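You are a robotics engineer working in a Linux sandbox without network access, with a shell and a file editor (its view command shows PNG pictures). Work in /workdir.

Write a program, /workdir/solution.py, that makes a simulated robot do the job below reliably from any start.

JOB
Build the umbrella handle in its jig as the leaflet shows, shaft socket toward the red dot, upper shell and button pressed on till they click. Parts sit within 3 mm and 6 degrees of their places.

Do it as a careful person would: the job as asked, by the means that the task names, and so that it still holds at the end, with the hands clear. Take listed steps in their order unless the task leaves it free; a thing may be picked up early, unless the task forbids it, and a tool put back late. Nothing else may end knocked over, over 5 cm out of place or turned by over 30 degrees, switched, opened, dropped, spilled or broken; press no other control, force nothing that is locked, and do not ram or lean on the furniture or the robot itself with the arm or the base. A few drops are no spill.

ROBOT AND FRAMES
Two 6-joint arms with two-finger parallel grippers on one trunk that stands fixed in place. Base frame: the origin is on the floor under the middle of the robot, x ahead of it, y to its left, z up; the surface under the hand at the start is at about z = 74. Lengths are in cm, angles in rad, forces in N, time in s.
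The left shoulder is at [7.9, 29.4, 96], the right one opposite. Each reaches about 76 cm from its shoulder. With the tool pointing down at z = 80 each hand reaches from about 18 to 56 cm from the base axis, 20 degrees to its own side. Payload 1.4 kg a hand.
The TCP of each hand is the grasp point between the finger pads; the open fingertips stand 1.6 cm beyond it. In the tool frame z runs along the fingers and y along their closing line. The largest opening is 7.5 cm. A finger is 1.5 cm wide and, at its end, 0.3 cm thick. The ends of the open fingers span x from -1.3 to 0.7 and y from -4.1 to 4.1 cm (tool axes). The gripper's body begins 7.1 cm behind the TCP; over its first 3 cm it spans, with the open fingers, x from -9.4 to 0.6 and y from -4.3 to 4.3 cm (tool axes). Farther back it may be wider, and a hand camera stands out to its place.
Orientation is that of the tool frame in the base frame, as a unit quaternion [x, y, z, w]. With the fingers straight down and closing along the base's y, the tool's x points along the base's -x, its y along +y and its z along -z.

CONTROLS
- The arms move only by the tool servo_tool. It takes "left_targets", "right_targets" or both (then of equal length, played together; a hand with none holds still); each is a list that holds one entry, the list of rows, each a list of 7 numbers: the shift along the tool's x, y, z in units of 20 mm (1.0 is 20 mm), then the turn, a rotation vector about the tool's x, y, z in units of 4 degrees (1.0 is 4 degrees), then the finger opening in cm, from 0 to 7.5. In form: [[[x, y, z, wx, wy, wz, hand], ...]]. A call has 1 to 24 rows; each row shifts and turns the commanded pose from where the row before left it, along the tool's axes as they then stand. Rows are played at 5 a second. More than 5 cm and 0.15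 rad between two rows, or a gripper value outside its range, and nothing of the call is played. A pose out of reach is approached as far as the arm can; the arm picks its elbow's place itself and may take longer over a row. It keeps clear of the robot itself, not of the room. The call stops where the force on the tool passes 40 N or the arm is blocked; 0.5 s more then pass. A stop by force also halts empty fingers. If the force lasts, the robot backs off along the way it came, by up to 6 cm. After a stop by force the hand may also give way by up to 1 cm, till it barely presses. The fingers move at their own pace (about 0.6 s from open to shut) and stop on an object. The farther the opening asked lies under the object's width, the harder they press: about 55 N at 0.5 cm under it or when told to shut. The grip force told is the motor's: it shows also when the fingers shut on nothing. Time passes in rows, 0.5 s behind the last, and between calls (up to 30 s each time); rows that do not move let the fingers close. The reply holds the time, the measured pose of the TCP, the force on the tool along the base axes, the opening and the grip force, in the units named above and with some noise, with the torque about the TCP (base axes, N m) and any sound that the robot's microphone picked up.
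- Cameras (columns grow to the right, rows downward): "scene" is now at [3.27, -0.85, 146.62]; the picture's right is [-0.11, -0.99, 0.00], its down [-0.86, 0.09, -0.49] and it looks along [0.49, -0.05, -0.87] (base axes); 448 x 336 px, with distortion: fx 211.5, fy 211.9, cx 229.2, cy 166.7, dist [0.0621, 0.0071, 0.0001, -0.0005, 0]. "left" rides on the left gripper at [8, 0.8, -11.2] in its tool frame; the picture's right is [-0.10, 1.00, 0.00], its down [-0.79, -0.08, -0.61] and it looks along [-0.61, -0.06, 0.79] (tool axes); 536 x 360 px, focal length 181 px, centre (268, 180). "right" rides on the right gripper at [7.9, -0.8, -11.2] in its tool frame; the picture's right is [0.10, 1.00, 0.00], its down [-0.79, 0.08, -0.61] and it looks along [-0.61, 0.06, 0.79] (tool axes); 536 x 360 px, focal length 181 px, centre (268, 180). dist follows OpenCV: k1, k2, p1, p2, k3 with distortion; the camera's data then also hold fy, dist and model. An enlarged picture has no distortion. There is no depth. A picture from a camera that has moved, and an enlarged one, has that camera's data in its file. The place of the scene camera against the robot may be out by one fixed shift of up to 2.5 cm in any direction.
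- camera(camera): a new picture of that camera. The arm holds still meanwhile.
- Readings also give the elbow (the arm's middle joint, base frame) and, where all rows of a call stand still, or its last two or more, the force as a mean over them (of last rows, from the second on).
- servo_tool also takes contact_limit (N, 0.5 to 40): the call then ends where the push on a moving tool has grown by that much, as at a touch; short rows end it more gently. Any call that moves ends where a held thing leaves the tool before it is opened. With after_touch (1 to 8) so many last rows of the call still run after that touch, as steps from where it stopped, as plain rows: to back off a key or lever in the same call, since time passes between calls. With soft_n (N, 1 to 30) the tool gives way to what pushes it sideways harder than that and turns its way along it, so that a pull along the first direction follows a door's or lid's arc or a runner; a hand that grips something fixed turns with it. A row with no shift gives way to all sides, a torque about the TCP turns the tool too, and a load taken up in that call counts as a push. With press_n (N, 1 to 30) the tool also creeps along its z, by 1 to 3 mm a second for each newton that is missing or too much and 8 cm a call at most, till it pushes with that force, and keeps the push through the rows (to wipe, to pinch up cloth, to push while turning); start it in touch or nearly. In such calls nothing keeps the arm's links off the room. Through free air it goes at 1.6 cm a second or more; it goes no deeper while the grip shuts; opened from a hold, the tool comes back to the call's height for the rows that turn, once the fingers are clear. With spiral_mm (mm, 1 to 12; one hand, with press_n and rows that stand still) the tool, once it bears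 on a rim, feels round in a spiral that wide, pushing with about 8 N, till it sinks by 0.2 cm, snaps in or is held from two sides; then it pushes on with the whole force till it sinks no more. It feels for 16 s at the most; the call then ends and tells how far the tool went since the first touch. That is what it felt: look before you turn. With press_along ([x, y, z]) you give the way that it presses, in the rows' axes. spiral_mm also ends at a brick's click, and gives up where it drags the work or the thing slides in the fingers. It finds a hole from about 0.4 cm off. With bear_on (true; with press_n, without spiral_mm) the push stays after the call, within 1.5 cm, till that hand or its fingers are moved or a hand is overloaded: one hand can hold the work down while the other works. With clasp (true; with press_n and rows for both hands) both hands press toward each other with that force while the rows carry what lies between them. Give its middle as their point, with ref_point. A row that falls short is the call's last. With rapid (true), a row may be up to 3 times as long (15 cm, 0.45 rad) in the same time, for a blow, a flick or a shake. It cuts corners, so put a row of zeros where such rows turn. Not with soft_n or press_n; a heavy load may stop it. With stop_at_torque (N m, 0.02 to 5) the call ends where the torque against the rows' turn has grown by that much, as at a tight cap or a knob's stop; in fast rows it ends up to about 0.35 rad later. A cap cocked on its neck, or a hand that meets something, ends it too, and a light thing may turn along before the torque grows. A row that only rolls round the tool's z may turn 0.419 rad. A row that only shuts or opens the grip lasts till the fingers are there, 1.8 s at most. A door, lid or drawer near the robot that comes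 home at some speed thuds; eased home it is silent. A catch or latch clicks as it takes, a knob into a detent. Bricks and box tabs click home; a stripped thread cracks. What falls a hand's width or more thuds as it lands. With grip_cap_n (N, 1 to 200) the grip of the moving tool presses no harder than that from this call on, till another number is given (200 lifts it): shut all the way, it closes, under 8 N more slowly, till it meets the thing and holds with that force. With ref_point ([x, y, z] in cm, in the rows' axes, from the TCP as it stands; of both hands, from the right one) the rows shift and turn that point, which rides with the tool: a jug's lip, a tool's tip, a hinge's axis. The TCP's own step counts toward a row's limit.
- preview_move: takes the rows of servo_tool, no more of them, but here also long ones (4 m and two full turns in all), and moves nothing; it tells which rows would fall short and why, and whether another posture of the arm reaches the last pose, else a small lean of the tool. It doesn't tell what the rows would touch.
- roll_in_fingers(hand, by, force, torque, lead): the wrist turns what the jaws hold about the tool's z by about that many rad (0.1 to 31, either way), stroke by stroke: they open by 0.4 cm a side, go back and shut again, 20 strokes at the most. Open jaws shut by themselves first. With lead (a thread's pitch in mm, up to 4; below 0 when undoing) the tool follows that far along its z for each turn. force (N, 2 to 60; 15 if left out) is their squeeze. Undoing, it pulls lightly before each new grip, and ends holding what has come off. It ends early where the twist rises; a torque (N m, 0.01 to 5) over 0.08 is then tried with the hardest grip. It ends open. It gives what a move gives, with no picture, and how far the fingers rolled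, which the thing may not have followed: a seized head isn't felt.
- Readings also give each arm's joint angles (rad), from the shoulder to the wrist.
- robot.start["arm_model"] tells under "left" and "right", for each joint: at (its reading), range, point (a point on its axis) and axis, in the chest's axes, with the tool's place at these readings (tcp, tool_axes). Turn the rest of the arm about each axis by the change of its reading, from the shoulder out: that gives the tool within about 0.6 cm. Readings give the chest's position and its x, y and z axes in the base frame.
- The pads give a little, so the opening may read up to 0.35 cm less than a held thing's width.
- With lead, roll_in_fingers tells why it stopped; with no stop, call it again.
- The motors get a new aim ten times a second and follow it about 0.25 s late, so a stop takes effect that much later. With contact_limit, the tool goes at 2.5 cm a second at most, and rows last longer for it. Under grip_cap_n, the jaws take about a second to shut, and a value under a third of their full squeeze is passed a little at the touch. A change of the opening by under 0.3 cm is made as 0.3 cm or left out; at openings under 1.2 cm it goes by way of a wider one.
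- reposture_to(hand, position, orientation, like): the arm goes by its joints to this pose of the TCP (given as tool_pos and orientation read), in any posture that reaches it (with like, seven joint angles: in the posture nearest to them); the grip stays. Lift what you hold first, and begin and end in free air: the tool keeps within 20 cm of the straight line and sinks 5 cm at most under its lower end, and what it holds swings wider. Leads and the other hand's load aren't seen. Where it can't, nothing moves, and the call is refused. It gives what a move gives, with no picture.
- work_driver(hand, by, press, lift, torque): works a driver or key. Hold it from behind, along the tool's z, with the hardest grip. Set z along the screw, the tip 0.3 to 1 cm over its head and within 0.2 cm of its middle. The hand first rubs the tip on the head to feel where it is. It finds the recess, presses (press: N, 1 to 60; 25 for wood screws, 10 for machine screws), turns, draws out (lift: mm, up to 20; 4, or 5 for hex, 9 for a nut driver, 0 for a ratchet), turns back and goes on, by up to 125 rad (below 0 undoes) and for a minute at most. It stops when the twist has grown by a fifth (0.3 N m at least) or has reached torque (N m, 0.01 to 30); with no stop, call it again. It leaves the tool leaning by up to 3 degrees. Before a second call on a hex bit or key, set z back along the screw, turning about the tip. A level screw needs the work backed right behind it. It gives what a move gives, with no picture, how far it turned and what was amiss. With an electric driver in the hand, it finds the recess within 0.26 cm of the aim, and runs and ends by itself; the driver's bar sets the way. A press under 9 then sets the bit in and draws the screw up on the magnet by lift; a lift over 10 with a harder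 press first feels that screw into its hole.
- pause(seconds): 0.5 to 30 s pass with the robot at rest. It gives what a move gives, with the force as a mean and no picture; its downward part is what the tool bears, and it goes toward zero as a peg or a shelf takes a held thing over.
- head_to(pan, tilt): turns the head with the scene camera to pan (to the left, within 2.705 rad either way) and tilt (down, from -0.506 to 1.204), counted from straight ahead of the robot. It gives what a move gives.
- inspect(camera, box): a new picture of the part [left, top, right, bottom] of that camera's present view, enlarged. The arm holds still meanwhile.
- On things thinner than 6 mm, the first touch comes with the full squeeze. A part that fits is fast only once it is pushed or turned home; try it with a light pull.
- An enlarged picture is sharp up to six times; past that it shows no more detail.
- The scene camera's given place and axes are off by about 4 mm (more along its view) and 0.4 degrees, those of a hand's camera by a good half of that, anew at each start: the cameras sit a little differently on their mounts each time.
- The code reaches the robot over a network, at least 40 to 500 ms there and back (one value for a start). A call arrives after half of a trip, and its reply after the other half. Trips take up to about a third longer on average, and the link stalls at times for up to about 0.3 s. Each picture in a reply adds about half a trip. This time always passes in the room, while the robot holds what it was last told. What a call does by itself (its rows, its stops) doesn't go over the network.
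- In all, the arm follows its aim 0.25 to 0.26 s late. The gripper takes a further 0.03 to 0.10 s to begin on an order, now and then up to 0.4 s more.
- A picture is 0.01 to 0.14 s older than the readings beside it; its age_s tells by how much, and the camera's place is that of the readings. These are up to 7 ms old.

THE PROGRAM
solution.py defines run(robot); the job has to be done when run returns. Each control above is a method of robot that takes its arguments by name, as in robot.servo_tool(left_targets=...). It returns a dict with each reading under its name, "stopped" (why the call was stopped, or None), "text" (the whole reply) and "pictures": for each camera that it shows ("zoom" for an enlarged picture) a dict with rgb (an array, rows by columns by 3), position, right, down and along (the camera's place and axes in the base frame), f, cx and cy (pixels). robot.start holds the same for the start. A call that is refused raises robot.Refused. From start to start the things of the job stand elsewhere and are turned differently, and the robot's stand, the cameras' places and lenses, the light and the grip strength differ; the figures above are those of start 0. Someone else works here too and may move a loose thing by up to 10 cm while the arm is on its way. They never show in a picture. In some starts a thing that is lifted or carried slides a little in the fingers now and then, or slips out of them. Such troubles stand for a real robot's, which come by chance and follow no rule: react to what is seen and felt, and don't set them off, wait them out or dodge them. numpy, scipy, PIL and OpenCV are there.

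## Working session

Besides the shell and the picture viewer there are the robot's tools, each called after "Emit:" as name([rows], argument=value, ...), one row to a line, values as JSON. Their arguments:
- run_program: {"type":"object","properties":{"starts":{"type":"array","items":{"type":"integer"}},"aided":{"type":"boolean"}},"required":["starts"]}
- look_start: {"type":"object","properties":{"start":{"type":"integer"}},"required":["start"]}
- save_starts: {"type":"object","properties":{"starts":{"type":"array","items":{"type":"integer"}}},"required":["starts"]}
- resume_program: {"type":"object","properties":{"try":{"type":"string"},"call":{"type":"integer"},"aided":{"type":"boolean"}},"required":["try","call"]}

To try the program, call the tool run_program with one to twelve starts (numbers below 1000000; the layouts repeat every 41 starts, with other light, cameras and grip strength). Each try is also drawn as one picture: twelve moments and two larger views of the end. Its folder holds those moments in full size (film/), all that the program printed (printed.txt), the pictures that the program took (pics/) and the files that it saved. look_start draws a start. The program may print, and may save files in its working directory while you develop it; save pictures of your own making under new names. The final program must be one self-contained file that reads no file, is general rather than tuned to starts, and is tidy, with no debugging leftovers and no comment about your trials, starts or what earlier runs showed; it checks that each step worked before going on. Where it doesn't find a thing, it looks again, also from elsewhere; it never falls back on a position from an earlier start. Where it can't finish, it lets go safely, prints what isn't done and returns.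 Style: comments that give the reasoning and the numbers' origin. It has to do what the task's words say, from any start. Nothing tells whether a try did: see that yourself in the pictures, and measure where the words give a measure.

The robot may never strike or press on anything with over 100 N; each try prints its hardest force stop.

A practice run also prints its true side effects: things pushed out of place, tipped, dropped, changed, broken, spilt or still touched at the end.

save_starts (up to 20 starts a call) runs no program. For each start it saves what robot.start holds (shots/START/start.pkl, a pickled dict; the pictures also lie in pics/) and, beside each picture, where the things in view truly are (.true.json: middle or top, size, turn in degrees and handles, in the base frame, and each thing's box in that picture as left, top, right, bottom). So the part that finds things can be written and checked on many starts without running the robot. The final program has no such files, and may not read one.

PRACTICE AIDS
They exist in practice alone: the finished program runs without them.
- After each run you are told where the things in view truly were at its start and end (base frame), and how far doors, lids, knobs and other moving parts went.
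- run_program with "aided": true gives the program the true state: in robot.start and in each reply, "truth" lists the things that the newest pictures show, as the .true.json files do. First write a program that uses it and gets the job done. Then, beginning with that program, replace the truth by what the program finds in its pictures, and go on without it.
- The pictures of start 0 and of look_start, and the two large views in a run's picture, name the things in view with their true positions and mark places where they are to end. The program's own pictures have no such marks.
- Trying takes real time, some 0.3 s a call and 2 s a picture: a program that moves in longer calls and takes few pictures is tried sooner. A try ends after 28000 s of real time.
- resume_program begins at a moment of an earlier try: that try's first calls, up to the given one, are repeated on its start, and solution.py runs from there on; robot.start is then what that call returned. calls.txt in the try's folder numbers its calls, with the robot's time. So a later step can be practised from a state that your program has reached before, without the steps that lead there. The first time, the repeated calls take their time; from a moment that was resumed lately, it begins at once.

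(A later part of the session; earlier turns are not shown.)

```bash
cd /workdir; cat src/40_vision.py src/50_belief.py
```

```text
# ----------------------------------------------------------------------------
# Vision: finds a shape by its edges and colour, and fits its pose to the edges
# ----------------------------------------------------------------------------

# Brightness and two colour differences; colour counts double, as shadows have none.
CHANNELS = np.float32([[1 / 3, 1 / 3, 1 / 3], [1.41, 0, -1.41], [0.82, -1.63, 0.82]])

# Added to all pixel values, so that the grain in black does not pass for colour.
DARK = 4.0


def sample(image, pixels):
    pixels = np.float32(pixels)
    shape = pixels.shape[:-1] + image.shape[2:]
    pixels = pixels.reshape(len(pixels), -1, 2)
    return cv2.remap(image, pixels, None, cv2.INTER_LINEAR,
                     borderMode=cv2.BORDER_REPLICATE).reshape(shape)


def blur(image, sigma):
    return cv2.GaussianBlur(image, (0, 0), sigma)


class Picture:
    """A picture without distortion, its colours divided by the bare table's."""

    def __init__(self, colours, f, centre):
        self.colours, self.f, self.centre = np.float32(colours), f, np.asarray(centre, float)
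        self.size = np.array(colours.shape[1::-1])
        self.smooth = blur(self.colours, 0.7)
        self.tone = self.smooth @ CHANNELS.T
        self.cache = {}

    def project(self, points):
        # centre counts from the picture's corner, pixel numbers from a pixel's middle.
        return self.f * points[..., :2] / np.maximum(points[..., 2:], 0.1) + self.centre - 0.5

    def rays(self, pixels):
        flat = (np.asarray(pixels) + 0.5 - self.centre) / self.f
        return np.concatenate([flat, np.ones_like(flat[..., :1])], -1)

    def holds(self, pixels, margin=3):
        return np.all((pixels > margin) & (pixels < self.size - 1 - margin), -1)

    def shrunk(self, scale):
        """The picture made smaller by about this factor, in steps of root two."""
        step = int(round(-2 * np.log2(scale)))
        if step <= 0:
            return self
        if step not in self.cache:
            scale = 2 ** (-step / 2)
            small = cv2.resize(self.colours, None, fx=scale, fy=scale, interpolation=cv2.INTER_AREA)
            self.cache[step] = Picture(small, self.f * scale, self.centre * scale)
        return self.cache[step]

    def likeness(self, colour):
        """For each pixel, from 0 to 1, how well it has this colour."""
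        if colour not in self.cache:
            red, green, blue = np.moveaxis(np.log(self.smooth), 2, 0)
            found = np.dstack([red - green, blue - green, np.log(self.tone[..., 0])])
            off = np.sum(((found - np.float32(colour[0])) / np.float32(colour[1])) ** 2, 2)
            self.cache[colour] = 1 / (1 + (off / 4) ** 2)
        return self.cache[colour]

    def colourful(self):
        """1 where the colour is much stronger than any on the table, floor or paper."""
        return np.float32(np.linalg.norm(self.tone[..., 1:], axis=2) > 0.5 * self.tone[..., 0])

    def grain(self):
        """Edges as vectors at twice their normal's angle, of length 1 where they are plain."""
        if 'grain' not in self.cache:
            dx, dy = (cv2.Sobel(self.tone, -1, *order) / 8 for order in ((1, 0), (0, 1)))
            xx, xy, yy = (np.sum(a * b, 2) for a, b in ((dx, dx), (dx, dy), (dy, dy)))
            # A step of 2.5 % of the table's brightness a pixel counts half, less in the dark.
            full = xx + yy + 0.025 ** 2 * self.tone[..., 0]
            self.cache['grain'] = blur(np.dstack([(xx - yy) / full, 2 * xy / full]), 0.7)
        return self.cache['grain']


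class Edges:
    """The edge points of a shape at a pose (in camera axes) that show in a picture.

    others lists (shape, pose) of what may stand in front of it.
    """

    def __init__(self, picture, shape, where, others=()):
        points, tangents, outward, kinds = shape.edges_from(inverse(where)[:3, 3])
        pixels = picture.project(apply(where, points))
        along = unit(picture.project(apply(where, points + 0.01 * tangents)) - pixels)
        normals = along[:, ::-1] * (1, -1)
        out = picture.project(apply(where, points + 0.01 * outward)) - pixels
        normals *= np.where(np.sum(normals * out, 1) < 0, -1, 1)[:, None]
        depth = apply(where, points)[:, 2]
        keep = picture.holds(pixels) & (depth > 1)
        # Edges that something in front covers or nearly touches would mislead.
        for other, other_where in others:
            back = inverse(other_where)
            for aside in (-2.5, 2.5):
                rays = picture.rays(pixels + aside * normals) * depth[:, None]
                keep &= other.first_hit(back[:3, 3], rays @ back[:3, :3].T) > 0.998
        self.points, self.pixels, self.normals = points[keep], pixels[keep], normals[keep]
        self.outline = kinds[keep] == OUTLINE
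        # Creases show only by shading, so they count less.
        self.weights = np.where(kinds[keep] == CREASE, 0.4, 1.0)
        self.count, self.share = len(self.points), np.mean(keep) if len(keep) else 0.0


def image_motion(picture, where, points):
    """How each point's pixel moves with a small motion of the shape: n x 2 x 6."""
    seen = apply(where, points)
    by_shift = np.zeros((len(points), 2, 3))
    by_shift[:, 0, 0] = by_shift[:, 1, 1] = 1
    by_shift[:, :, 2] = -seen[:, :2] / seen[:, 2:]
    by_shift = picture.f / seen[:, 2, None, None] * by_shift @ where[:3, :3]
    return np.concatenate([by_shift, np.cross(points[:, None], by_shift)], 2)


def coarse_view(picture, shape, where):
    """The picture at a size where the shape is 20 to 60 pixels in radius, by its own size."""
    return picture.shrunk(20 * shape.radius ** 0.5 * where[2, 3] / (picture.f * shape.radius))


def slide(picture, part, where, reach, others=(), on_table=False):
    """Slides the part's edges over the picture by up to reach cm: the best score and pose.

    The score adds how well edges run along the part's and how the colour
    changes across its outline, each from 0 to 1.
    """
    edges = Edges(picture, part, where, others)
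    if edges.count < 15 or not edges.outline.any():
        return -1.0, where
    low = np.floor(edges.pixels.min(0)).astype(int) - 3
    high = np.ceil(edges.pixels.max(0)).astype(int) + 4
    kernel = np.zeros((*(high - low)[::-1], 4), np.float32)

    def mark(pixels, channel, values):
        np.add.at(kernel[..., channel], tuple((np.round(pixels).astype(int) - low).T[::-1]), values)

    nx, ny = edges.normals.T
    weights = edges.weights / edges.weights.sum()
    mark(edges.pixels, 0, weights * (nx * nx - ny * ny))
    mark(edges.pixels, 1, weights * 2 * nx * ny)
    rim, out = edges.pixels[edges.outline], edges.normals[edges.outline]
    mark(rim - 1.5 * out, 2, 0.6 / len(rim))
    mark(rim + 2.0 * out, 2, -0.3 / len(rim))
    mark(rim + 3.0 * out, 3, 0.4 * on_table / len(rim))
    layers = [*np.moveaxis(picture.grain(), 2, 0), picture.likeness(part.colour), picture.likeness(BARE)]
    room = int(np.ceil(reach * picture.f / where[2, 3]))
    start, end = np.maximum(low - room, 0), np.minimum(high + room, picture.size)
    area = np.dstack([layer[start[1]:end[1], start[0]:end[0]] for layer in layers])
    area = np.pad(area, [*zip((start - low + room)[::-1], (high + room - end)[::-1]), (0, 0)])
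    scores = cv2.matchTemplate(area, kernel, cv2.TM_CCORR)
    # A slight pull toward the expected place settles ties.
    steps = np.arange(-room, room + 1)
    scores -= 0.05 * (steps[:, None] ** 2 + steps ** 2) / room ** 2
    row, column = np.unravel_index(scores.argmax(), scores.shape)
    middle = apply(where, part.middle)
    moved = picture.rays(picture.project(middle) + (steps[column], steps[row]))
    return scores[row, column], pose(rot(np.cross(unit(middle), unit(moved)))) @ where


def find_edges(picture, edges, reach, colour=None):
    """Looks across each edge point for the likeliest edge: its offset in pixels and strength."""
    steps = np.arange(-reach - 2, reach + 2.01, 0.5)
    lines = edges.pixels[:, None] + steps[:, None] * edges.normals[:, None]
    along = edges.normals[:, None, ::-1] * (1.5, -1.5)
    tone = sum(sample(picture.tone, lines + side * along) for side in (-1, 0, 1)) / 3
    slope = np.linalg.norm(tone[:, 3:] - tone[:, :-3], axis=2) / 1.5
    strength = (slope / np.sqrt(tone[:, 3:, 0] + tone[:, :-3, 0]) * 1.4)[:, 1:-1]
    places = (steps[3:] + steps[:-3])[1:-1] / 2
    peaks = (slope[:, 1:-1] >= slope[:, :-2]) & (slope[:, 1:-1] > slope[:, 2:])
    merit = peaks * np.sqrt(strength) * np.exp(-0.5 * (places / (0.7 * reach)) ** 2)
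    if colour:
        like = sample(picture.likeness(colour), lines)
        merit *= 0.4 + edges.outline[:, None] * np.maximum(like[:, :-5] - like[:, 5:], 0)
    each, best = np.arange(len(merit)), merit.argmax(1)
    before, at, after = (slope[each, best + i] for i in range(3))
    offset = places[best] + 0.25 * (before - after) / np.minimum(before - 2 * at + after, -1e-9)
    return np.clip(offset, -reach - 1, reach + 1), strength[each, best] * peaks[each, best]


class Fit:
    """The pose that best agrees with the edges in some pictures and with what was expected.

    views lists (picture, shape, its pose in the fitted frame, others in front).
    pose and covariance are the result; support is the share of the edges that
    were found where they should be, and colour how much of the rim has the part's.
    """

    def __init__(self, views, start, expected, covariance, reaches):
        self.pose, self.covariance = start, covariance
        self.support = self.colour = self.share = 0.0
        belief = np.linalg.inv(covariance)
        for reach in reaches:
            found = [self.measure(*view, reach) for view in views]
            if min(edges.count for edges, _, _ in found) < 15:
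                self.support = 0.0
                return
            for width in np.maximum(0.7 * reach * 0.7 ** np.arange(4), 0.8):
                rows = [self.compare(view[0], view[2], *more) for view, more in zip(views, found)]
                motion, miss, weights, clear = (np.concatenate(column) for column in zip(*rows))
                # Neighbouring edge points share their errors: a view counts as
                # about 15 separate points, each good to half a pixel at best.
                trust = weights * clear / (1 + (miss / width) ** 2) ** 2
                trust *= 15 * len(views) / weights.sum() / (0.6 * width) ** 2
                normal = motion.T @ (motion * trust[:, None]) + belief
                pull = motion.T @ (trust * miss) + belief @ between(self.pose, expected)
                self.pose = self.pose @ nudge(np.linalg.solve(normal, pull))
        self.covariance = np.linalg.inv(normal)
        self.support = np.average(clear * (np.abs(miss) < 1.3), weights=weights)
        picture, shape, edges = *views[0][:2], found[0][0]
        self.share = edges.share
        if isinstance(shape, Part) and edges.outline.any():
            inside = (edges.pixels - 2 * edges.normals)[edges.outline]
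            self.colour = sample(picture.likeness(shape.colour), inside).mean()

    def measure(self, picture, shape, offset, others, reach):
        edges = Edges(picture, shape, self.pose @ offset, others)
        if edges.count == 0:
            return edges, None, None
        shifts, strength = find_edges(picture, edges, reach, getattr(shape, 'colour', None))
        # Grain makes slopes of up to about 0.8 % of the table's brightness a pixel.
        clear = np.clip((strength - 0.008) / 0.012, 0, 1)
        return edges, edges.pixels + shifts[:, None] * edges.normals, clear

    def compare(self, picture, offset, edges, targets, clear):
        points = apply(offset, edges.points)
        motion = np.einsum('ni,nij->nj', edges.normals, image_motion(picture, self.pose, points))
        miss = np.sum((targets - picture.project(apply(self.pose, points))) * edges.normals, 1)
        return motion, miss, edges.weights, clear


def fit_part(picture, part, start, expected, covariance, others=()):
    """Fits from a start that slide gave, whose pixels may be larger than the picture's."""
    coarse = picture.f / coarse_view(picture, part, start).f
    reaches = [r for r in (12, 8, 5) if r < 3.5 * coarse] + [3, 2, 2]
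    return Fit([(picture, part, np.eye(4), others)], start, expected, covariance, reaches)


def search_near(picture, part, expected, covariance, others=()):
    """Searches what the covariance allows, up to three standard deviations, and fits."""
    small = coarse_view(picture, part, expected)
    root = np.linalg.cholesky(covariance)
    motion = image_motion(small, expected, part.corners) @ root
    drift = motion.mean(0)
    # The two ways in which the outline may change most, other than by sliding.
    _, sizes, ways = np.linalg.svd((motion - drift).reshape(-1, 6) / len(motion) ** 0.5, False)
    counts = np.minimum(4, (2.5 * sizes[:2] / 1.5).astype(int))
    grids = [np.arange(-count, count + 1) * 2.5 / (count + 0.5) for count in counts]
    reach = (3 * np.linalg.norm(drift, 2) + 2) * expected[2, 3] / small.f
    tries = []
    for steps in itertools.product(*grids):
        score, where = slide(small, part, expected @ nudge(root @ (steps @ ways[:2])), reach, others)
        tries.append((score - 0.01 * np.dot(steps, steps), where))
    tries.sort(key=lambda entry: -entry[0])
    fits = [fit_part(picture, part, where, expected, covariance, others) for _, where in tries[:2]]
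    return max(fits, key=lambda fit: fit.support)


def commonest_colour(rgb):
    """The colour round which most of these pixels cluster."""
    logs = np.log(np.reshape(rgb, (-1, 3)) + DARK)
    logs = np.c_[logs[:, 0] - logs[:, 1], logs[:, 2] - logs[:, 1], logs[:, 1]]
    middle = np.median(logs, 0)
    for width in np.repeat([0.08, 0.04, 0.025], 4):
        weights = np.exp(-0.5 * np.sum(((logs - middle) / (width, width, 0.25)) ** 2, 1))
        middle = np.average(logs, 0, weights + 1e-12)
    return np.exp(middle[2] + np.array([middle[0], 0, middle[1]]))


def stitch(tiles):
    """Joins enlargements from one camera place into one picture: rgb, f and centre."""
    f = max(tile['f'] for tile in tiles)
    corners = [f * (np.array(corner) - (tile['cx'], tile['cy'])) / tile['f']
               for tile in tiles for corner in ((0, 0), tile['rgb'].shape[1::-1])]
    centre, size = -np.min(corners, 0), np.ptp(corners, axis=0).astype(int)
    total = np.full((*size[::-1], 4), 1e-6, np.float32)
    for tile in tiles:
        # Exposure differs from tile to tile, so they fade into each other.
        weight = np.outer(*(np.bartlett(n + 2)[1:-1] for n in tile['rgb'].shape[:2]))[..., None]
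        scale = f / tile['f']
        offset = centre - 0.5 + scale * (0.5 - np.array([tile['cx'], tile['cy']]))
        total += cv2.warpAffine(np.float32(np.dstack([tile['rgb'] * weight, weight])),
                                np.c_[scale * np.eye(2), offset], tuple(size))
    return total[..., :3] / total[..., 3:], f, centre


class TableView:
    """A picture laid out on a grid over the table; camera is its pose in the base frame."""

    CELL = 0.2
    GRID = np.dstack(np.meshgrid(np.arange(10, 90, CELL), np.arange(-80, 80, CELL), indexing='ij'))

    def __init__(self, picture, camera, level):
        self.picture, self.camera, self.level = picture, camera, level
        self.bare = self.lay_out(picture.likeness(BARE), 0)

    @classmethod
    def lookup(cls, chart, points):
        cells = np.round((points[:, :2] - cls.GRID[0, 0]) / cls.CELL).astype(int)
        return chart[tuple(np.clip(cells, 0, np.array(chart.shape) - 1).T)]

    def lay_out(self, image, height):
        """What the image shows over each cell at this height above the table."""
        points = np.dstack([self.GRID, np.full(self.GRID.shape[:2], self.level + height)])
        pixels = self.picture.project(apply(inverse(self.camera), points))
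        return sample(image, pixels) * self.picture.holds(pixels)

    @classmethod
    def distance_to(cls, shape, where):
        """For each cell, how far it is from the ground that a shape covers."""
        cells = np.int32((apply(where, shape.corners)[:, 1::-1] - cls.GRID[0, 0, ::-1]) / cls.CELL)
        outside = cv2.fillConvexPoly(np.ones(cls.GRID.shape[:2], np.uint8), cv2.convexHull(cells), 0)
        return cv2.distanceTransform(outside, cv2.DIST_L2, 5) * cls.CELL

    def blobs(self, part, allowed, count=5):
        """Places where a patch of the part's colour and size has bare table round it."""
        like = self.lay_out(self.picture.likeness(part.colour), part.high[2] * 0.6)
        size = part.radius / self.CELL
        merit = (blur(like, 0.4 * size) - blur(like, size)) * blur(self.bare, size + 4) * allowed
        places = []
        while len(places) < count and merit.max() > 0.005:
            places.append(self.GRID[np.unravel_index(merit.argmax(), merit.shape)])
            merit[np.linalg.norm(self.GRID - places[-1], axis=2) < 0.7 * part.radius + 0.5] = 0
        return places

    def search(self, part, rests, allowed, others=()):
        """The best match of the part in one of its resting poses: score, pose and which rest."""
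        back = inverse(self.camera)
        tries = []
        for place, rest in itertools.product(self.blobs(part, allowed), rests):
            small = coarse_view(self.picture, part, back @ shift(*place, self.level))
            turns = part.turns if rest[2, 2] > 0.9 else 1
            # Turned in steps that move the rim by about 4 pixels of the coarse view.
            count = int(28 * part.radius ** 0.5 / turns) if turns else 1
            for yaw in np.arange(count) * 2 * np.pi / count / max(turns, 1):
                guess = back @ shift(*place, self.level) @ turn(z=yaw) @ rest
                tries.append((*slide(small, part, guess, 0.4 + 0.3 * part.radius, others, True), rest))
        best = 0.0, None, None
        for _, where, rest in sorted(tries, key=lambda entry: -entry[0])[:4]:
            # It lies flat, but the camera's distance from it may be out by 3 %.
            sight = np.r_[unit(inverse(where)[:3, 3]), 0, 0, 0] * 0.03 * where[2, 3]
            upright = np.r_[0, 0, 0, (self.camera @ where)[2, :3]] * 0.2
            covariance = (np.diag([0.3, 0.3, 0.3, 0.02, 0.02, 0.02]) ** 2
                          + np.outer(sight, sight) + np.outer(upright, upright))
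            fit = fit_part(self.picture, part, where, where, covariance, others)
            small = coarse_view(self.picture, part, where)
            score = slide(small, part, fit.pose, 0.05, others, True)[0] * fit.support
            if score > best[0]:
                best = score, self.camera @ fit.pose, rest
        return best

# ----------------------------------------------------------------------------
# Belief: one Kalman filter over the arms' errors, the cameras and all things
# ----------------------------------------------------------------------------

class Belief:
    """Holds the joint covariance of its members' errors."""

    def __init__(self):
        self.members, self.covariance = [], np.zeros((0, 0))

    def enrol(self, member, spread):
        old = len(self.covariance)
        self.members.append(member)
        self.covariance = np.pad(self.covariance, (0, len(spread)))
        self.loosen(slice(old, old + len(spread)), spread)
        return slice(old, old + len(spread))

    def loosen(self, slot, spread, keep=1.0):
        """Keeps a share of the errors in a slot, and adds new ones."""
        self.covariance[slot] *= keep
        self.covariance[:, slot] *= keep
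        self.covariance[slot, slot] += np.diag(np.square(spread))

    def relate(self, base, frame):
        """The pose of frame in base, and how it changes with all errors."""
        (base_pose, base_slope), (frame_pose, frame_slope) = base.locate(), frame.locate()
        where = inverse(base_pose) @ frame_pose
        return where, frame_slope - adjoint(inverse(where)) @ base_slope

    def expect(self, base, frame):
        """The pose of frame in base, with its covariance."""
        where, slope = self.relate(base, frame)
        return where, slope @ self.covariance @ slope.T + 1e-7 * np.eye(6)

    def accept(self, base, frame, fit):
        """Takes over a fit that began from expect(base, frame)."""
        prior = self.expect(base, frame)[1]
        gain = self.covariance @ self.relate(base, frame)[1].T @ np.linalg.inv(prior)
        self.covariance -= gain @ (prior - fit.covariance) @ gain.T
        self.covariance = (self.covariance + self.covariance.T) / 2
        # Repeated, because a first correction may be too large to be linear.
        for _ in range(3):
            step = gain @ between(self.relate(base, frame)[0], fit.pose)
            for member in self.members:
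                member.correct(step[member.slot])


class Frame:
    """Something that keeps an uncertain pose in a parent frame (None: the robot's base)."""

    def __init__(self, belief, parent=None, local=np.eye(4), spread=np.zeros(6)):
        self.belief, self.parent, self.local = belief, parent, local
        self.slot = belief.enrol(self, spread)

    def locate(self):
        where, slope = np.eye(4), np.zeros((6, len(self.belief.covariance)))
        if self.parent:
            where, slope = self.parent.locate()
        slope = adjoint(inverse(self.local)) @ slope
        slope[:, self.slot] += np.eye(6)
        return where @ self.local, slope

    @property
    def pose(self):
        return self.parent.pose @ self.local if self.parent else self.local

    def correct(self, step):
        self.local = self.local @ nudge(step)

    def loosen(self, spread):
        self.belief.loosen(self.slot, spread)

    def restart(self, parent, local, spread):
        """Forgets what was known of it."""
        self.parent, self.local = parent, local
        self.belief.loosen(self.slot, spread, keep=0.0)

    def hand_over(self, parent):
        """Moves with a new parent from now on, from where it is."""
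        self.local, slope = self.belief.relate(parent, self)
        change = np.eye(slope.shape[1])
        change[self.slot] = slope
        self.parent, self.belief.covariance = parent, change @ self.belief.covariance @ change.T
```

```bash
cd /workdir; cat src/60_arms.py
```

```text
# ----------------------------------------------------------------------------
# Arms
# ----------------------------------------------------------------------------

class Trouble(Exception):
    """A step did not go as planned."""


def nearest_rotation(matrix):
    return Rotation.from_matrix(matrix).as_matrix()


def camera_pose(picture):
    axes = np.c_[picture['right'], picture['down'], picture['along']]
    return pose(nearest_rotation(axes), picture['position'])


def raised(poses, height):
    return shift(z=height) @ poses


class Chain:
    """An arm's six joints after the robot's own model; works on many postures at once."""

    ELBOW, ROLL = 2, 5

    def __init__(self, model, chest):
        self.real = [i for i, axis in enumerate(model['axis']) if any(axis)]
        self.at = np.array(model['at'])[self.real]
        self.low, self.high = np.array(model['range'])[self.real].T
        # The elbow is straight at 0.24 rad; near there the arm loses its hold on distance.
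        self.low[self.ELBOW] = 0.45
        self.points = apply(chest, np.array(model['point'])[self.real])
        self.axes = unit(np.array(model['axis'])[self.real]) @ chest[:3, :3].T
        self.home = chest @ pose(nearest_rotation(np.transpose(model['tool_axes'])), model['tcp'])
        self.foot = self.points[0, :2]

    def forward(self, joints):
        """The tool's poses, and a point on each joint's axis and that axis."""
        moved = np.tile(np.eye(4), (len(joints), 1, 1))
        points, axes = [], []
        for point, axis, angles in zip(self.points, self.axes, (joints - self.at).T):
            points.append(moved[:, :3, :3] @ point + moved[:, :3, 3])
            axes.append(moved[:, :3, :3] @ axis)
            cross, angles = skew(axis), angles[:, None, None]
            step = np.tile(np.eye(4), (len(joints), 1, 1))
            step[:, :3, :3] += np.sin(angles) * cross + (1 - np.cos(angles)) * (cross @ cross)
            step[:, :3, 3] = point - step[:, :3, :3] @ point
            moved = moved @ step
        return moved @ self.home, np.stack(points, 1), np.stack(axes, 1)

    def slopes(self, joints):
        """The tool's poses, and their motion in tool axes for a turn of each joint."""
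        tools, points, axes = self.forward(joints)
        shifts = np.cross(axes, tools[:, None, :3, 3] - points)
        motion = np.concatenate([shifts @ tools[:, :3, :3], axes @ tools[:, :3, :3]], 2)
        return tools, motion.transpose(0, 2, 1)

    def solve(self, goals, joints=None):
        """Joint angles for these tool poses, and whether each is reached."""
        if joints is None:
            # From a middle posture with the tool down, turned and rolled toward the goal.
            away = goals[:, :2, 3] - self.foot
            bearing = np.arctan2(away[:, 1], away[:, 0])
            joints = np.tile([0, 0.5, 1.5, 1.0, np.pi / 2, 0], (len(goals), 1))
            joints[:, 0] = -bearing
            rest = np.linalg.inv(self.forward(joints)[0]) @ goals
            joints[:, self.ROLL] = -np.arctan2(rest[:, 1, 0] - rest[:, 0, 1], rest[:, 0, 0] + rest[:, 1, 1])
        joints = np.clip(np.broadcast_to(joints, (len(goals), 6)), self.low, self.high)
        # A radian counts as 20 cm, about the hand's length.
        scale = np.array([1, 1, 1, 20, 20, 20.0])
        for _ in range(25):
            tools, motion = self.slopes(joints)
            rest = np.linalg.inv(tools) @ goals
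            miss = np.c_[rest[:, :3, 3], rot_vector(rest[:, :3, :3])] * scale
            if np.abs(miss).max() < 1e-3:
                break
            across = motion.transpose(0, 2, 1) * scale
            step = np.linalg.solve(across @ across.transpose(0, 2, 1) + 0.1 * np.eye(6),
                                   across @ miss[..., None])[..., 0]
            step /= np.maximum(1, np.abs(step).max(1, keepdims=True) / 0.4)
            joints = np.clip(joints + step, self.low, self.high)
        return joints, np.abs(miss).max(1) < 0.02

    def strain(self, joints):
        """A cost that grows near the joints' ends and with a straight elbow."""
        spare = np.minimum(joints - self.low, self.high - joints)
        return (np.sum(np.maximum(0, 1 - spare / 0.2) ** 2, 1) * 4
                + np.maximum(0, 1.1 - joints[:, self.ELBOW]) ** 2 * 6)

    def loads(self, joints):
        """Each joint's torque in N m from the weight beyond it, with guessed masses."""
        tools, points, axes = (each[0] for each in self.forward(joints[None]))
        masses = [(points[1:3].mean(0), 1.4), (points[2:4].mean(0), 1.0), (points[4], 0.45),
                  (points[5], 0.4), (apply(tools, (-4, 0, -10)), 0.6)]
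        return np.array([sum(axes[i] @ np.cross(place - points[i], (0, 0, -0.098 * mass))
                             for place, mass in masses[max(i - 1, 0):]) for i in range(6)])


class Arm:
    """One arm: where its hand truly is, as a frame of the belief, and how to move it.

    The joints stand off their readings by a fixed offset, by a give under
    weight and by a rest that changes with the posture.
    """

    OFFSET, GIVE, REST = 0.03, 0.003, 0.004
    OPEN = 7.5

    def __init__(self, robot, belief, side):
        self.robot, self.belief, self.side = robot, belief, side
        start = robot.start
        chest = pose(nearest_rotation(np.transpose(start['chest axes'])), start['chest position'])
        self.chain = Chain(start['arm_model'][side], chest)
        self.errors = np.zeros(18)
        self.slot = belief.enrol(self, np.repeat([self.OFFSET, self.GIVE, self.REST], 6))
        self.joints = np.array(start[side + '_joint angles'])[self.chain.real]
        self.read(start)
        self.aim, self.opening = self.reading, self.OPEN
        mount = inverse(self.reading) @ camera_pose(start['pictures'][side])
        self.camera = Camera(self, mount, np.repeat([0.25, 0.003], 3), side, start)
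        self.calibrated, self.held = False, None

    def read(self, reply):
        matrix = Rotation.from_quat(reply[self.side + '_orientation']).as_matrix()
        self.gap = reply[self.side + '_finger_gap']
        self.reading, before = pose(matrix, reply[self.side + '_tool_pos']), self.joints
        self.joints = self.chain.solve(self.reading[None], before)[0][0]
        keep = np.exp(-np.linalg.norm(self.joints - before))
        self.errors[12:] *= keep
        rest = slice(self.slot.start + 12, self.slot.stop)
        self.belief.loosen(rest, np.full(6, self.REST * np.sqrt(1 - keep ** 2)), keep)

    def bend(self, joints):
        """The motion from read to true hand at these joint readings, and its slope."""
        by_error = np.hstack([np.eye(6), np.diag(self.chain.loads(joints)), np.eye(6)])
        tools, motion = self.chain.slopes(np.array([joints, joints + by_error @ self.errors]))
        return tools[1] @ inverse(tools[0]), motion[1] @ by_error

    def locate(self):
        bend, by_error = self.bend(self.joints)
        slope = np.zeros((6, len(self.belief.covariance)))
        slope[:, self.slot] = by_error
        return bend @ self.reading, slope

    @property
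    def pose(self):
        return self.bend(self.joints)[0] @ self.reading

    def correct(self, step):
        self.errors += step

    def offsets(self):
        """How far the joints stand off their readings now; good to 2 mm for other postures."""
        return self.errors[:6] + self.errors[6:12] * self.chain.loads(self.joints) + self.errors[12:]

    def solve(self, goals, near=None):
        """Joint readings that put the hand truly at these poses, and whether each is reached."""
        off = self.offsets()
        joints, reached = self.chain.solve(goals, None if near is None else near + off)
        joints = joints - off
        return joints, reached & np.all((joints > self.chain.low) & (joints < self.chain.high), 1)

    def as_read(self, goal, near=None):
        """What the readings will say when the hand is truly at goal."""
        joints = self.joints if near is None else near
        for _ in range(2):
            reading = inverse(self.bend(joints)[0]) @ goal
            joints = self.chain.solve(reading[None], joints)[0][0]
        return reading

    def play(self, aims, openings=None, **options):
        """Aims at these poses in turn, one a row; returns the last reply."""
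        rows = []
        for aim, self.opening in zip(aims, openings or [self.opening] * len(aims)):
            whole = between(self.aim, aim)
            # A row may shift by 5 cm and turn by 0.15 rad at the most.
            for left in range(int(max(np.linalg.norm(whole[:3]) / 4.5, np.linalg.norm(whole[3:]) / 0.14)), -1, -1):
                step = between(self.aim, aim) / (left + 1)
                self.aim = self.aim @ nudge(step)
                rows.append(np.r_[step[:3] / 2, np.degrees(step[3:]) / 4, self.opening].tolist())
        for first in range(0, len(rows), 24):
            reply = self.robot.servo_tool(**{self.side + '_targets': [rows[first:first + 24]]}, **options)
            self.read(reply)
            if reply['stopped'] or options.get('press_n'):
                # The robot has chosen its own aim, close to where the hand is.
                self.aim = self.reading
            if reply['stopped']:
                raise Trouble(f"the {self.side} arm was stopped: {reply['stopped']}")
        return reply

    def glide(self, aim, pace=0.8, rest=3):
        """Aims along a straight line at up to pace cm a row, then rests; the joints need a second."""
        step = between(self.aim, aim)
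        count = int(np.ceil(max(np.linalg.norm(step[:3]), 20 * np.linalg.norm(step[3:]), 1e-3) / pace))
        aims = [self.aim @ nudge(step * (row + 1) / count) for row in range(count)]
        return self.play(aims + [aim] * rest)

    def move(self, goal, **options):
        return self.glide(self.as_read(goal), **options)

    def grip(self, opening, **options):
        """Changes the opening gently, with the hand at rest."""
        steps = np.linspace(min(self.gap, self.OPEN), opening, 2 + int(abs(opening - self.gap) / 1.5))
        openings = [*steps[1:], opening, opening, opening]
        return self.play([self.aim] * len(openings), openings, **options)

    def fingers(self):
        """Both fingers as (shape, pose in the hand)."""
        return [(shape, shift(y=side * self.gap / 2)) for side, shape in FINGERS.items()]


class Camera(Frame):
    """A camera as a frame of the belief; table is the bare table's colour as it sees it."""

    def __init__(self, arm_or_head, mount, spread, name, start):
        super().__init__(arm_or_head.belief, arm_or_head, mount, spread)
        lens = start['pictures'][name]
        self.name, self.f, self.centre = name, lens['f'], np.array([lens['cx'], lens['cy']])
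        self.size = np.array(lens['rgb'].shape[1::-1])
        self.table = commonest_colour(lens['rgb'][::4, ::4])

    def box(self, points, margin):
        """The least box that shows these points with a margin in cm, at most six times enlarged."""
        seen = apply(inverse(self.pose), points)
        if seen[:, 2].min() < 1:
            return None
        pixels = self.f * seen[:, :2] / seen[:, 2:] + self.centre
        middle = (pixels.min(0) + pixels.max(0)) / 2
        span = np.ptp(pixels, axis=0) + 2 * margin * self.f / seen[:, 2].mean()
        size = self.size * np.clip((span / self.size).max(), 1 / 5.9, 1)
        corner = np.clip(middle - size / 2, 0, self.size - size)
        return [int(value) for value in (*corner, *(corner + size))]
```

```bash
cd /workdir; cat src/70_room.py
```

```text
# ----------------------------------------------------------------------------
# The room: where things are, what the cameras say of them, and safe ways
# ----------------------------------------------------------------------------

class Thing(Frame):
    """A part somewhere in the room; it counts once it has been seen."""

    def __init__(self, belief, part):
        super().__init__(belief)
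        self.part, self.seen = part, False


def finger_points():
    """Points on a finger's skin, close together near the tip: x, y from the pad, z."""
    points = []
    for z in (1.6, 1.3, 1, 0.6, 0.1, -0.5, -1.1, -2, -3, -4, -5, -6.2):
        back = np.interp(-z, (-1.6, 2, 6.2), (-0.45, -4, -9.4))
        thick = np.interp(-z, (-1.6, 1.1, 6.5), (0.3, 0.77, 3.0))
        points += itertools.product(np.linspace(0.6, back, 4 if z > 0 else 6), (0, thick), [z])
    return np.array(points)


FINGER_POINTS = finger_points()
# Balls (x, y, z, radius) round the gripper's rail and motor and the camera, with 0.5 cm to spare.
HAND_BALLS = np.array(
    [(x, y, -8.5, 2.3) for x in (-8, -4.4, -0.8) for y in (-3.3, 0, 3.3)]
    + [(-4.4, 0, -12, 3.8), (-4.4, 0, -16.5, 4), (2, 0, -12.5, 1.5), (5, 0, -12.5, 1.5), (8.7, 0, -12.1, 3)])
# The parts boxes are the tallest loose things on the table.
CLUTTER_HEIGHT = 4.3


class Room:
    def __init__(self, robot):
        self.robot, self.belief = robot, Belief()
        self.table = Frame(self.belief, None, shift(z=TABLE), (0, 0, 0.2, 0, 0, 0))
        self.arms = [Arm(robot, self.belief, side) for side in ('left', 'right')]
        # The head's given place may be out by 2.5 cm, its axes by 0.4 degrees.
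        self.head = Frame(self.belief, None, camera_pose(robot.start['pictures']['scene']))
        self.scene = Camera(self.head, np.eye(4), np.repeat([1.5, 0.008], 3), 'scene', robot.start)
        self.things = {part: Thing(self.belief, part)
                       for part in (JIG, LEAFLET, *(step.part for step in STEPS))}
        self.overview = self.free = self.clutter = None

    def other(self, arm):
        return self.arms[arm is self.arms[0]]

    # ---- Seeing

    def bodies(self, camera, skip=None):
        """All known shapes with their poses in a camera's axes."""
        found = [(thing.part, thing.pose) for thing in self.things.values()
                 if thing.seen and thing is not skip]
        found += [(shape, arm.pose @ where) for arm in self.arms for shape, where in arm.fingers()]
        back = inverse(camera.pose)
        return [(shape, back @ where) for shape, where in found]

    def in_front(self, camera, thing, margin=1.0):
        """The bodies that may hide some of thing from camera."""
        middle = apply(inverse(camera.pose) @ thing.pose, thing.part.middle)
        near = []
        for shape, where in self.bodies(camera, thing):
            centre = apply(where, shape.middle)
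            nearest = np.clip(centre @ middle / (middle @ middle), 0, 1) * middle
            if np.linalg.norm(centre - nearest) < shape.radius + thing.part.radius + margin:
                near.append((shape, where))
        return near

    def snap(self, camera, points, margin):
        """An enlarged picture of these points and margin cm round them."""
        box = camera.box(points, margin)
        if box is None:
            return None
        zoom = self.robot.inspect(camera=camera.name, box=box)['pictures']['zoom']
        rgb, centre = zoom['rgb'], (zoom['cx'], zoom['cy'])
        if camera is not self.scene:
            self.balance(camera, Picture(rgb, zoom['f'], centre))
        return Picture((rgb + DARK) / camera.table, zoom['f'], centre)

    def balance(self, camera, raw):
        """Takes the table's colour from where a picture should show nothing else."""
        if self.free is None:
            return
        pixels = np.mgrid[5:raw.size[0]:12, 5:raw.size[1]:12].reshape(2, -1).T
        rays, eye = raw.rays(pixels), camera.pose
        places = apply(eye, rays * (TABLE - eye[2, 3]) / np.minimum(rays @ eye[2, :3], -0.01)[:, None])
        bare = TableView.lookup(self.free, places) > 0.7
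        for shape, where in self.bodies(camera):
            back = inverse(where)
            bare &= np.isinf(shape.first_hit(back[:3, 3], rays @ back[:3, :3].T))
        if bare.sum() > 60:
            camera.table = commonest_colour(raw.colours[pixels[bare, 1], pixels[bare, 0]])

    def observe(self, camera, picture, thing, least=0.6):
        """Looks for thing where it is expected, and believes the fit if it is a good one."""
        if picture is None:
            return False
        expected, covariance = self.belief.expect(camera, thing)
        fit = search_near(picture, thing.part, expected, covariance, self.in_front(camera, thing))
        off = between(expected, fit.pose)
        # 40 is far more than chance gives to six errors, each in its standard deviations.
        good = fit.support >= least and fit.colour > 0.25 and off @ np.linalg.solve(covariance, off) < 40
        if good:
            self.belief.accept(camera, thing, fit)
        return good

    def look(self, camera, thing, least=0.6):
        """Takes a picture just large enough for thing, and observes it."""
        doubt = np.sqrt(np.linalg.eigvalsh(self.belief.expect(camera, thing)[1][:3, :3])[-1])
        picture = self.snap(camera, apply(thing.pose, thing.part.corners), 0.4 + 2.5 * doubt)
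        return self.observe(camera, picture, thing, least)

    def calibrate(self, arm):
        """Finds how the camera sits on the hand from the fingers' outline at three openings."""
        views = []
        for opening in (1.5, 4.5, arm.OPEN):
            arm.grip(opening)
            tips = [(0, side * opening / 2, z) for side in (1, -1) for z in (1.6, -1.5)]
            picture = self.snap(arm.camera, apply(arm.pose, tips), 1.2)
            views += [(picture, shape, where, ()) for shape, where in arm.fingers()]
        expected, covariance = self.belief.expect(arm.camera, arm)
        fit = Fit(views, expected, expected, covariance, (30, 22, 15, 10, 6, 4, 3, 2))
        if fit.support > 0.7:
            self.belief.accept(arm.camera, arm, fit)
            arm.calibrated = True

    def lay_down(self, thing, where, doubt):
        """Believes that thing lies on the table about there, within doubt cm."""
        local = inverse(self.table.pose) @ where
        thing.seen = True
        thing.restart(self.table, local, np.zeros(6))
        self.let_slide(thing, doubt, doubt / thing.part.radius)

    def let_slide(self, thing, doubt, twist):
        """Allows that thing has moved on its level by about doubt cm and twist rad."""
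        back = adjoint(pose(thing.pose[:3, :3].T))
        spread = back @ np.diag([doubt, doubt, 0.01, 0.003, 0.003, min(twist, 0.2)])
        self.belief.covariance[thing.slot, thing.slot] += spread @ spread.T

    def find(self, camera, picture, part, least=0.75):
        """Searches all the table in a picture for part, where no other thing is known to be."""
        thing = self.things[part]
        view = TableView(picture, camera.pose, self.table.pose[2, 3])
        rests = [shift(z=JIG_PLATE if part is JIG else 0)]
        allowed = np.ones(view.bare.shape)
        for other in self.things.values():
            if other.seen and other is not thing:
                allowed *= view.distance_to(other.part, other.pose) > 0.3
        score, where, rest = view.search(part, rests, allowed)
        if score < least:
            return False
        # Its distance is better told by the table that it lies on than by its size.
        middle, eye = apply(where, part.middle), view.camera[:3, 3]
        height = view.level + apply(rest, part.middle)[2]
        middle = eye + (middle - eye) * (height - eye[2]) / (middle[2] - eye[2])
        level = turn(z=yaw_of(where @ inverse(rest))) @ rest
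        self.lay_down(thing, shift(*(middle - level[:3, :3] @ part.middle)) @ pose(level[:3, :3]), 3.0)
        if part is JIG:
            thing.loosen((0, 0, 0.1, 0, 0, 0))
        expected, covariance = self.belief.expect(camera, thing)
        self.belief.accept(camera, thing, fit_part(picture, part, inverse(view.camera) @ where,
                                                   expected, covariance))
        return True

    def take_overview(self):
        """The table round where the head looks, stitched from twelve enlargements."""
        corners = itertools.product((-105, -35, 35), (-92, -44, 4, 52))
        boxes = [np.tile(self.scene.centre + corner, 2) + (0, 0, 80, 60) for corner in corners]
        tiles = [self.robot.inspect(camera='scene', box=[int(v) for v in box])['pictures']['zoom']
                 for box in boxes]
        self.head.local = camera_pose(tiles[0])
        rgb, f, centre = stitch(tiles)
        u, v = centre.astype(int)
        self.scene.table = commonest_colour(rgb[v - 120:v + 200:4, u - 200:u + 250:4])
        self.overview = Picture((rgb + DARK) / self.scene.table, f, centre)

    def find_leaflet(self):
        """The leaflet stands behind the jig, 7 to 13 cm from its middle."""
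        leaflet = self.things[LEAFLET]
        self.lay_down(leaflet, self.things[JIG].pose @ shift(4, 10, -JIG_PLATE), 0)
        leaflet.loosen((4, 3, 0.7, 0.02, 0.01, 0.04))
        if not self.observe(self.scene, self.overview, leaflet):
            leaflet.local = leaflet.local @ shift(y=-3)

    def chart(self):
        """Maps, in cm, how far each place is from what is not bare table, and from clutter."""
        view = TableView(self.overview, self.scene.pose, self.table.pose[2, 3])
        _, labels = cv2.connectedComponents(
            cv2.morphologyEx(np.uint8(view.bare > 0.7), cv2.MORPH_OPEN, np.ones((5, 5), np.uint8)))
        jig = view.distance_to(JIG, self.things[JIG].pose) < 4
        table = labels == np.bincount(labels[jig & (labels > 0)], minlength=2).argmax()
        self.free = cv2.distanceTransform(np.uint8(table), cv2.DIST_L2, 5) * view.CELL
        # A box is coloured at its foot and its top; that takes off its slant in the picture.
        solid = [cv2.morphologyEx(np.uint8(view.lay_out(self.overview.colourful(), height) > 0.5),
                                  cv2.MORPH_CLOSE, np.ones((25, 25), np.uint8)) for height in (0.3, 3.8)]
        # Parts are too small or too low to leave 3 cm square of it.
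        clutter = cv2.morphologyEx(solid[0] & solid[1] & ~table, cv2.MORPH_OPEN, np.ones((15, 15), np.uint8))
        for part in (LOWER, UPPER, LEAFLET):
            clutter &= view.distance_to(part, self.things[part].pose) > 2
        self.clutter = cv2.distanceTransform(1 - clutter, cv2.DIST_L2, 5) * view.CELL

    # ---- Keeping clear

    def balls(self, arm, joints, openings, held=None):
        """Balls round an arm in each posture: centres and radii. held: (part, pose in hand)."""
        tools, points, _ = arm.chain.forward(joints + arm.offsets())
        wide = np.broadcast_to(openings, len(joints))[:, None, None] * (0, 0.5, 0)
        local = [(FINGER_POINTS + wide) * (1, side, 1) for side in (1, -1)]
        local.append(np.broadcast_to(HAND_BALLS[:, :3], (len(joints), len(HAND_BALLS), 3)))
        radii = [np.zeros(2 * len(FINGER_POINTS)), HAND_BALLS[:, 3]]
        if held:
            skin = apply(held[1], held[0].point[::max(1, len(held[0].point) // 60)])
            local.append(np.broadcast_to(skin, (len(joints), *skin.shape)))
            radii.append(np.zeros(len(skin)))
        centres = [np.concatenate(local, 1) @ tools[:, :3, :3].transpose(0, 2, 1) + tools[:, None, :3, 3]]
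        for start, end, count in ((1, 2, 6), (2, 3, 7), (3, 4, 2)):
            parts = np.linspace(0, 1, count)[:, None]
            centres.append(points[:, None, start] * (1 - parts) + points[:, None, end] * parts)
            radii.append(np.full(len(parts), 4.5))
        return np.concatenate(centres, 1), np.concatenate(radii)

    def clearance(self, arm, joints, openings, held=None, skip=(), mind_other=True):
        """For each posture, the least gap between the arm and anything, up to 3 cm."""
        centres, radii = self.balls(arm, joints, openings, held)
        points = centres.reshape(-1, 3)
        heights = points[:, 2] - self.table.pose[2, 3]
        # Fingertips are meant to come close to the table.
        gaps = heights + 0.4
        if self.clutter is not None:
            gaps = np.minimum(gaps, np.maximum(TableView.lookup(self.clutter, points), heights - CLUTTER_HEIGHT))
        reach = np.tile(radii, len(joints)) + 3
        for thing in self.things.values():
            if thing.seen and thing not in skip and thing is not arm.held:
                local = apply(inverse(thing.pose), points)
                near = np.maximum(thing.part.low - local, local - thing.part.high).max(1) < reach
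                if near.any():
                    gaps[near] = np.minimum(gaps[near], thing.part.depth(local[near]))
        gaps = gaps.reshape(len(joints), -1) - radii
        if mind_other:
            other = self.other(arm)
            theirs, their_radii = self.balls(other, other.joints[None], other.gap)
            mine, some = (np.flatnonzero((r > 0) | (np.arange(len(r)) % 12 == 0)) for r in (radii, their_radii))
            apart = np.linalg.norm(centres[:, mine, None] - theirs[0, some], axis=3) - their_radii[some]
            # The robot's own guard wants some room between the arms, too.
            gaps[:, mine] = np.minimum(gaps[:, mine], apart.min(2) - radii[mine] - 3)
        return np.minimum(gaps.min(1), 3)

    def route(self, arm, end, level):
        """Postures on a way up to a level of the TCP, across and down to the end posture."""
        ends = np.array([arm.joints, end])
        tops = arm.chain.forward(ends)[0]
        tops[:, 2, 3] = np.maximum(tops[:, 2, 3], level)
        top_joints = arm.chain.solve(tops, ends)[0]
        corners = [ends[0], *top_joints, ends[1]]
        # 16 cm a second with an empty hand, half of that with a part.
        pace = 1.6 if arm.held else 3.2
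        legs = []
        for start, stop in zip(corners, corners[1:]):
            length = np.linalg.norm((stop - start) * (50, 45, 30, 20, 20, 14))
            if length < 0.05:
                continue
            count = int(1.5 * length / pace) + 2
            parts = (np.arange(count) + 1) / count
            parts = (parts ** 2 * (3 - 2 * parts))[:, None]
            joints = start * (1 - parts) + stop * parts
            tools = arm.chain.forward(joints)[0]
            heights = arm.chain.forward(np.array([start, stop]))[0][:, 2, 3]
            tools[:, 2, 3] = heights[0] + parts[:, 0] * (heights[1] - heights[0])
            legs.append(arm.chain.solve(tools, joints)[0])
        return np.vstack([arm.joints, *legs])

    def travel(self, arm, goal, end=None):
        """Takes the hand to goal by the lowest clear way; a part that slips then falls least."""
        if end is None:
            end, reached = (each[0] for each in arm.solve(goal[None]))
            if not reached:
                raise Trouble(f'the {arm.side} arm does not reach there')
        held = arm.held and (arm.held.part, arm.held.local)
        for level in TABLE + np.array([0, 3.5, 5, 7, 10, 14, 19, 25, 31]):
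            joints = self.route(arm, end, level)
            gaps = self.clearance(arm, joints, arm.gap, held)
            # The hand strays by about 1 cm while it moves; the ends are as near as they are.
            tools = arm.chain.forward(joints)[0]
            from_ends = [np.linalg.norm(tools[:, :3, 3] - tools[i, :3, 3], axis=1) for i in (0, -1)]
            wanted = np.minimum(gaps[0] + 0.2 * from_ends[0], gaps[-1] + 0.2 * from_ends[1]) - 0.3
            if np.all(gaps >= np.minimum(wanted, 1.3 if held else 2.0)):
                last = arm.as_read(goal, end)
                arm.play([*tools[1:-1], last, last, last, last])
                return
        if np.abs(self.other(arm).joints - self.parking(self.other(arm))[1]).max() < 0.2:
            raise Trouble(f'no clear way for the {arm.side} arm')
        self.park(self.other(arm))
        self.travel(arm, goal, end)

    @staticmethod
    def parking(arm):
        """A pose and posture drawn in beside the shoulder, out of the head's view of the table."""
        bearing = 1.2 * np.sign(arm.chain.foot[1])
        goal = shift(*arm.chain.foot, TABLE + 27) @ turn(z=bearing) @ shift(23) @ turn(y=np.pi)
        return goal, arm.solve(goal[None])[0][0]

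    def park(self, arm):
        goal, joints = self.parking(arm)
        if np.abs(arm.joints - joints).max() > 0.1:
            self.travel(arm, goal, joints)

    def viewpoints(self, arm, target, distance, elevations):
        """Reachable, clear hand poses whose camera looks at target past the fingers.

        Returns their poses, postures, costs and lines of sight.
        """
        goals, sights = [], []
        for bearing, elevation, roll in itertools.product(
                np.radians(np.arange(0, 360, 15)), np.radians(elevations), np.radians([0, 45, -45, 90, -90])):
            axes = turn(z=bearing) @ turn(y=np.pi / 2 + elevation) @ turn(z=roll)
            # The line of sight lies 10 degrees off the tool's z, which keeps the fingers out of it.
            goals.append(shift(*target) @ axes @ shift(z=-distance) @ turn(y=0.17) @ shift(*-arm.camera.local[:3, 3]))
            sights.append(axes[:3, 2])
        goals, sights = np.array(goals), np.array(sights)
        joints, reached = arm.solve(goals)
        goals, sights, joints = goals[reached], sights[reached], joints[reached]
        gaps = self.clearance(arm, joints, arm.OPEN) if len(joints) else np.zeros(0)
        costs = arm.chain.strain(joints) + 0.2 * joints[:, arm.chain.ROLL] ** 2 + 3 - gaps
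        clear = gaps > 1.5
        return goals[clear], joints[clear], costs[clear], sights[clear]
```

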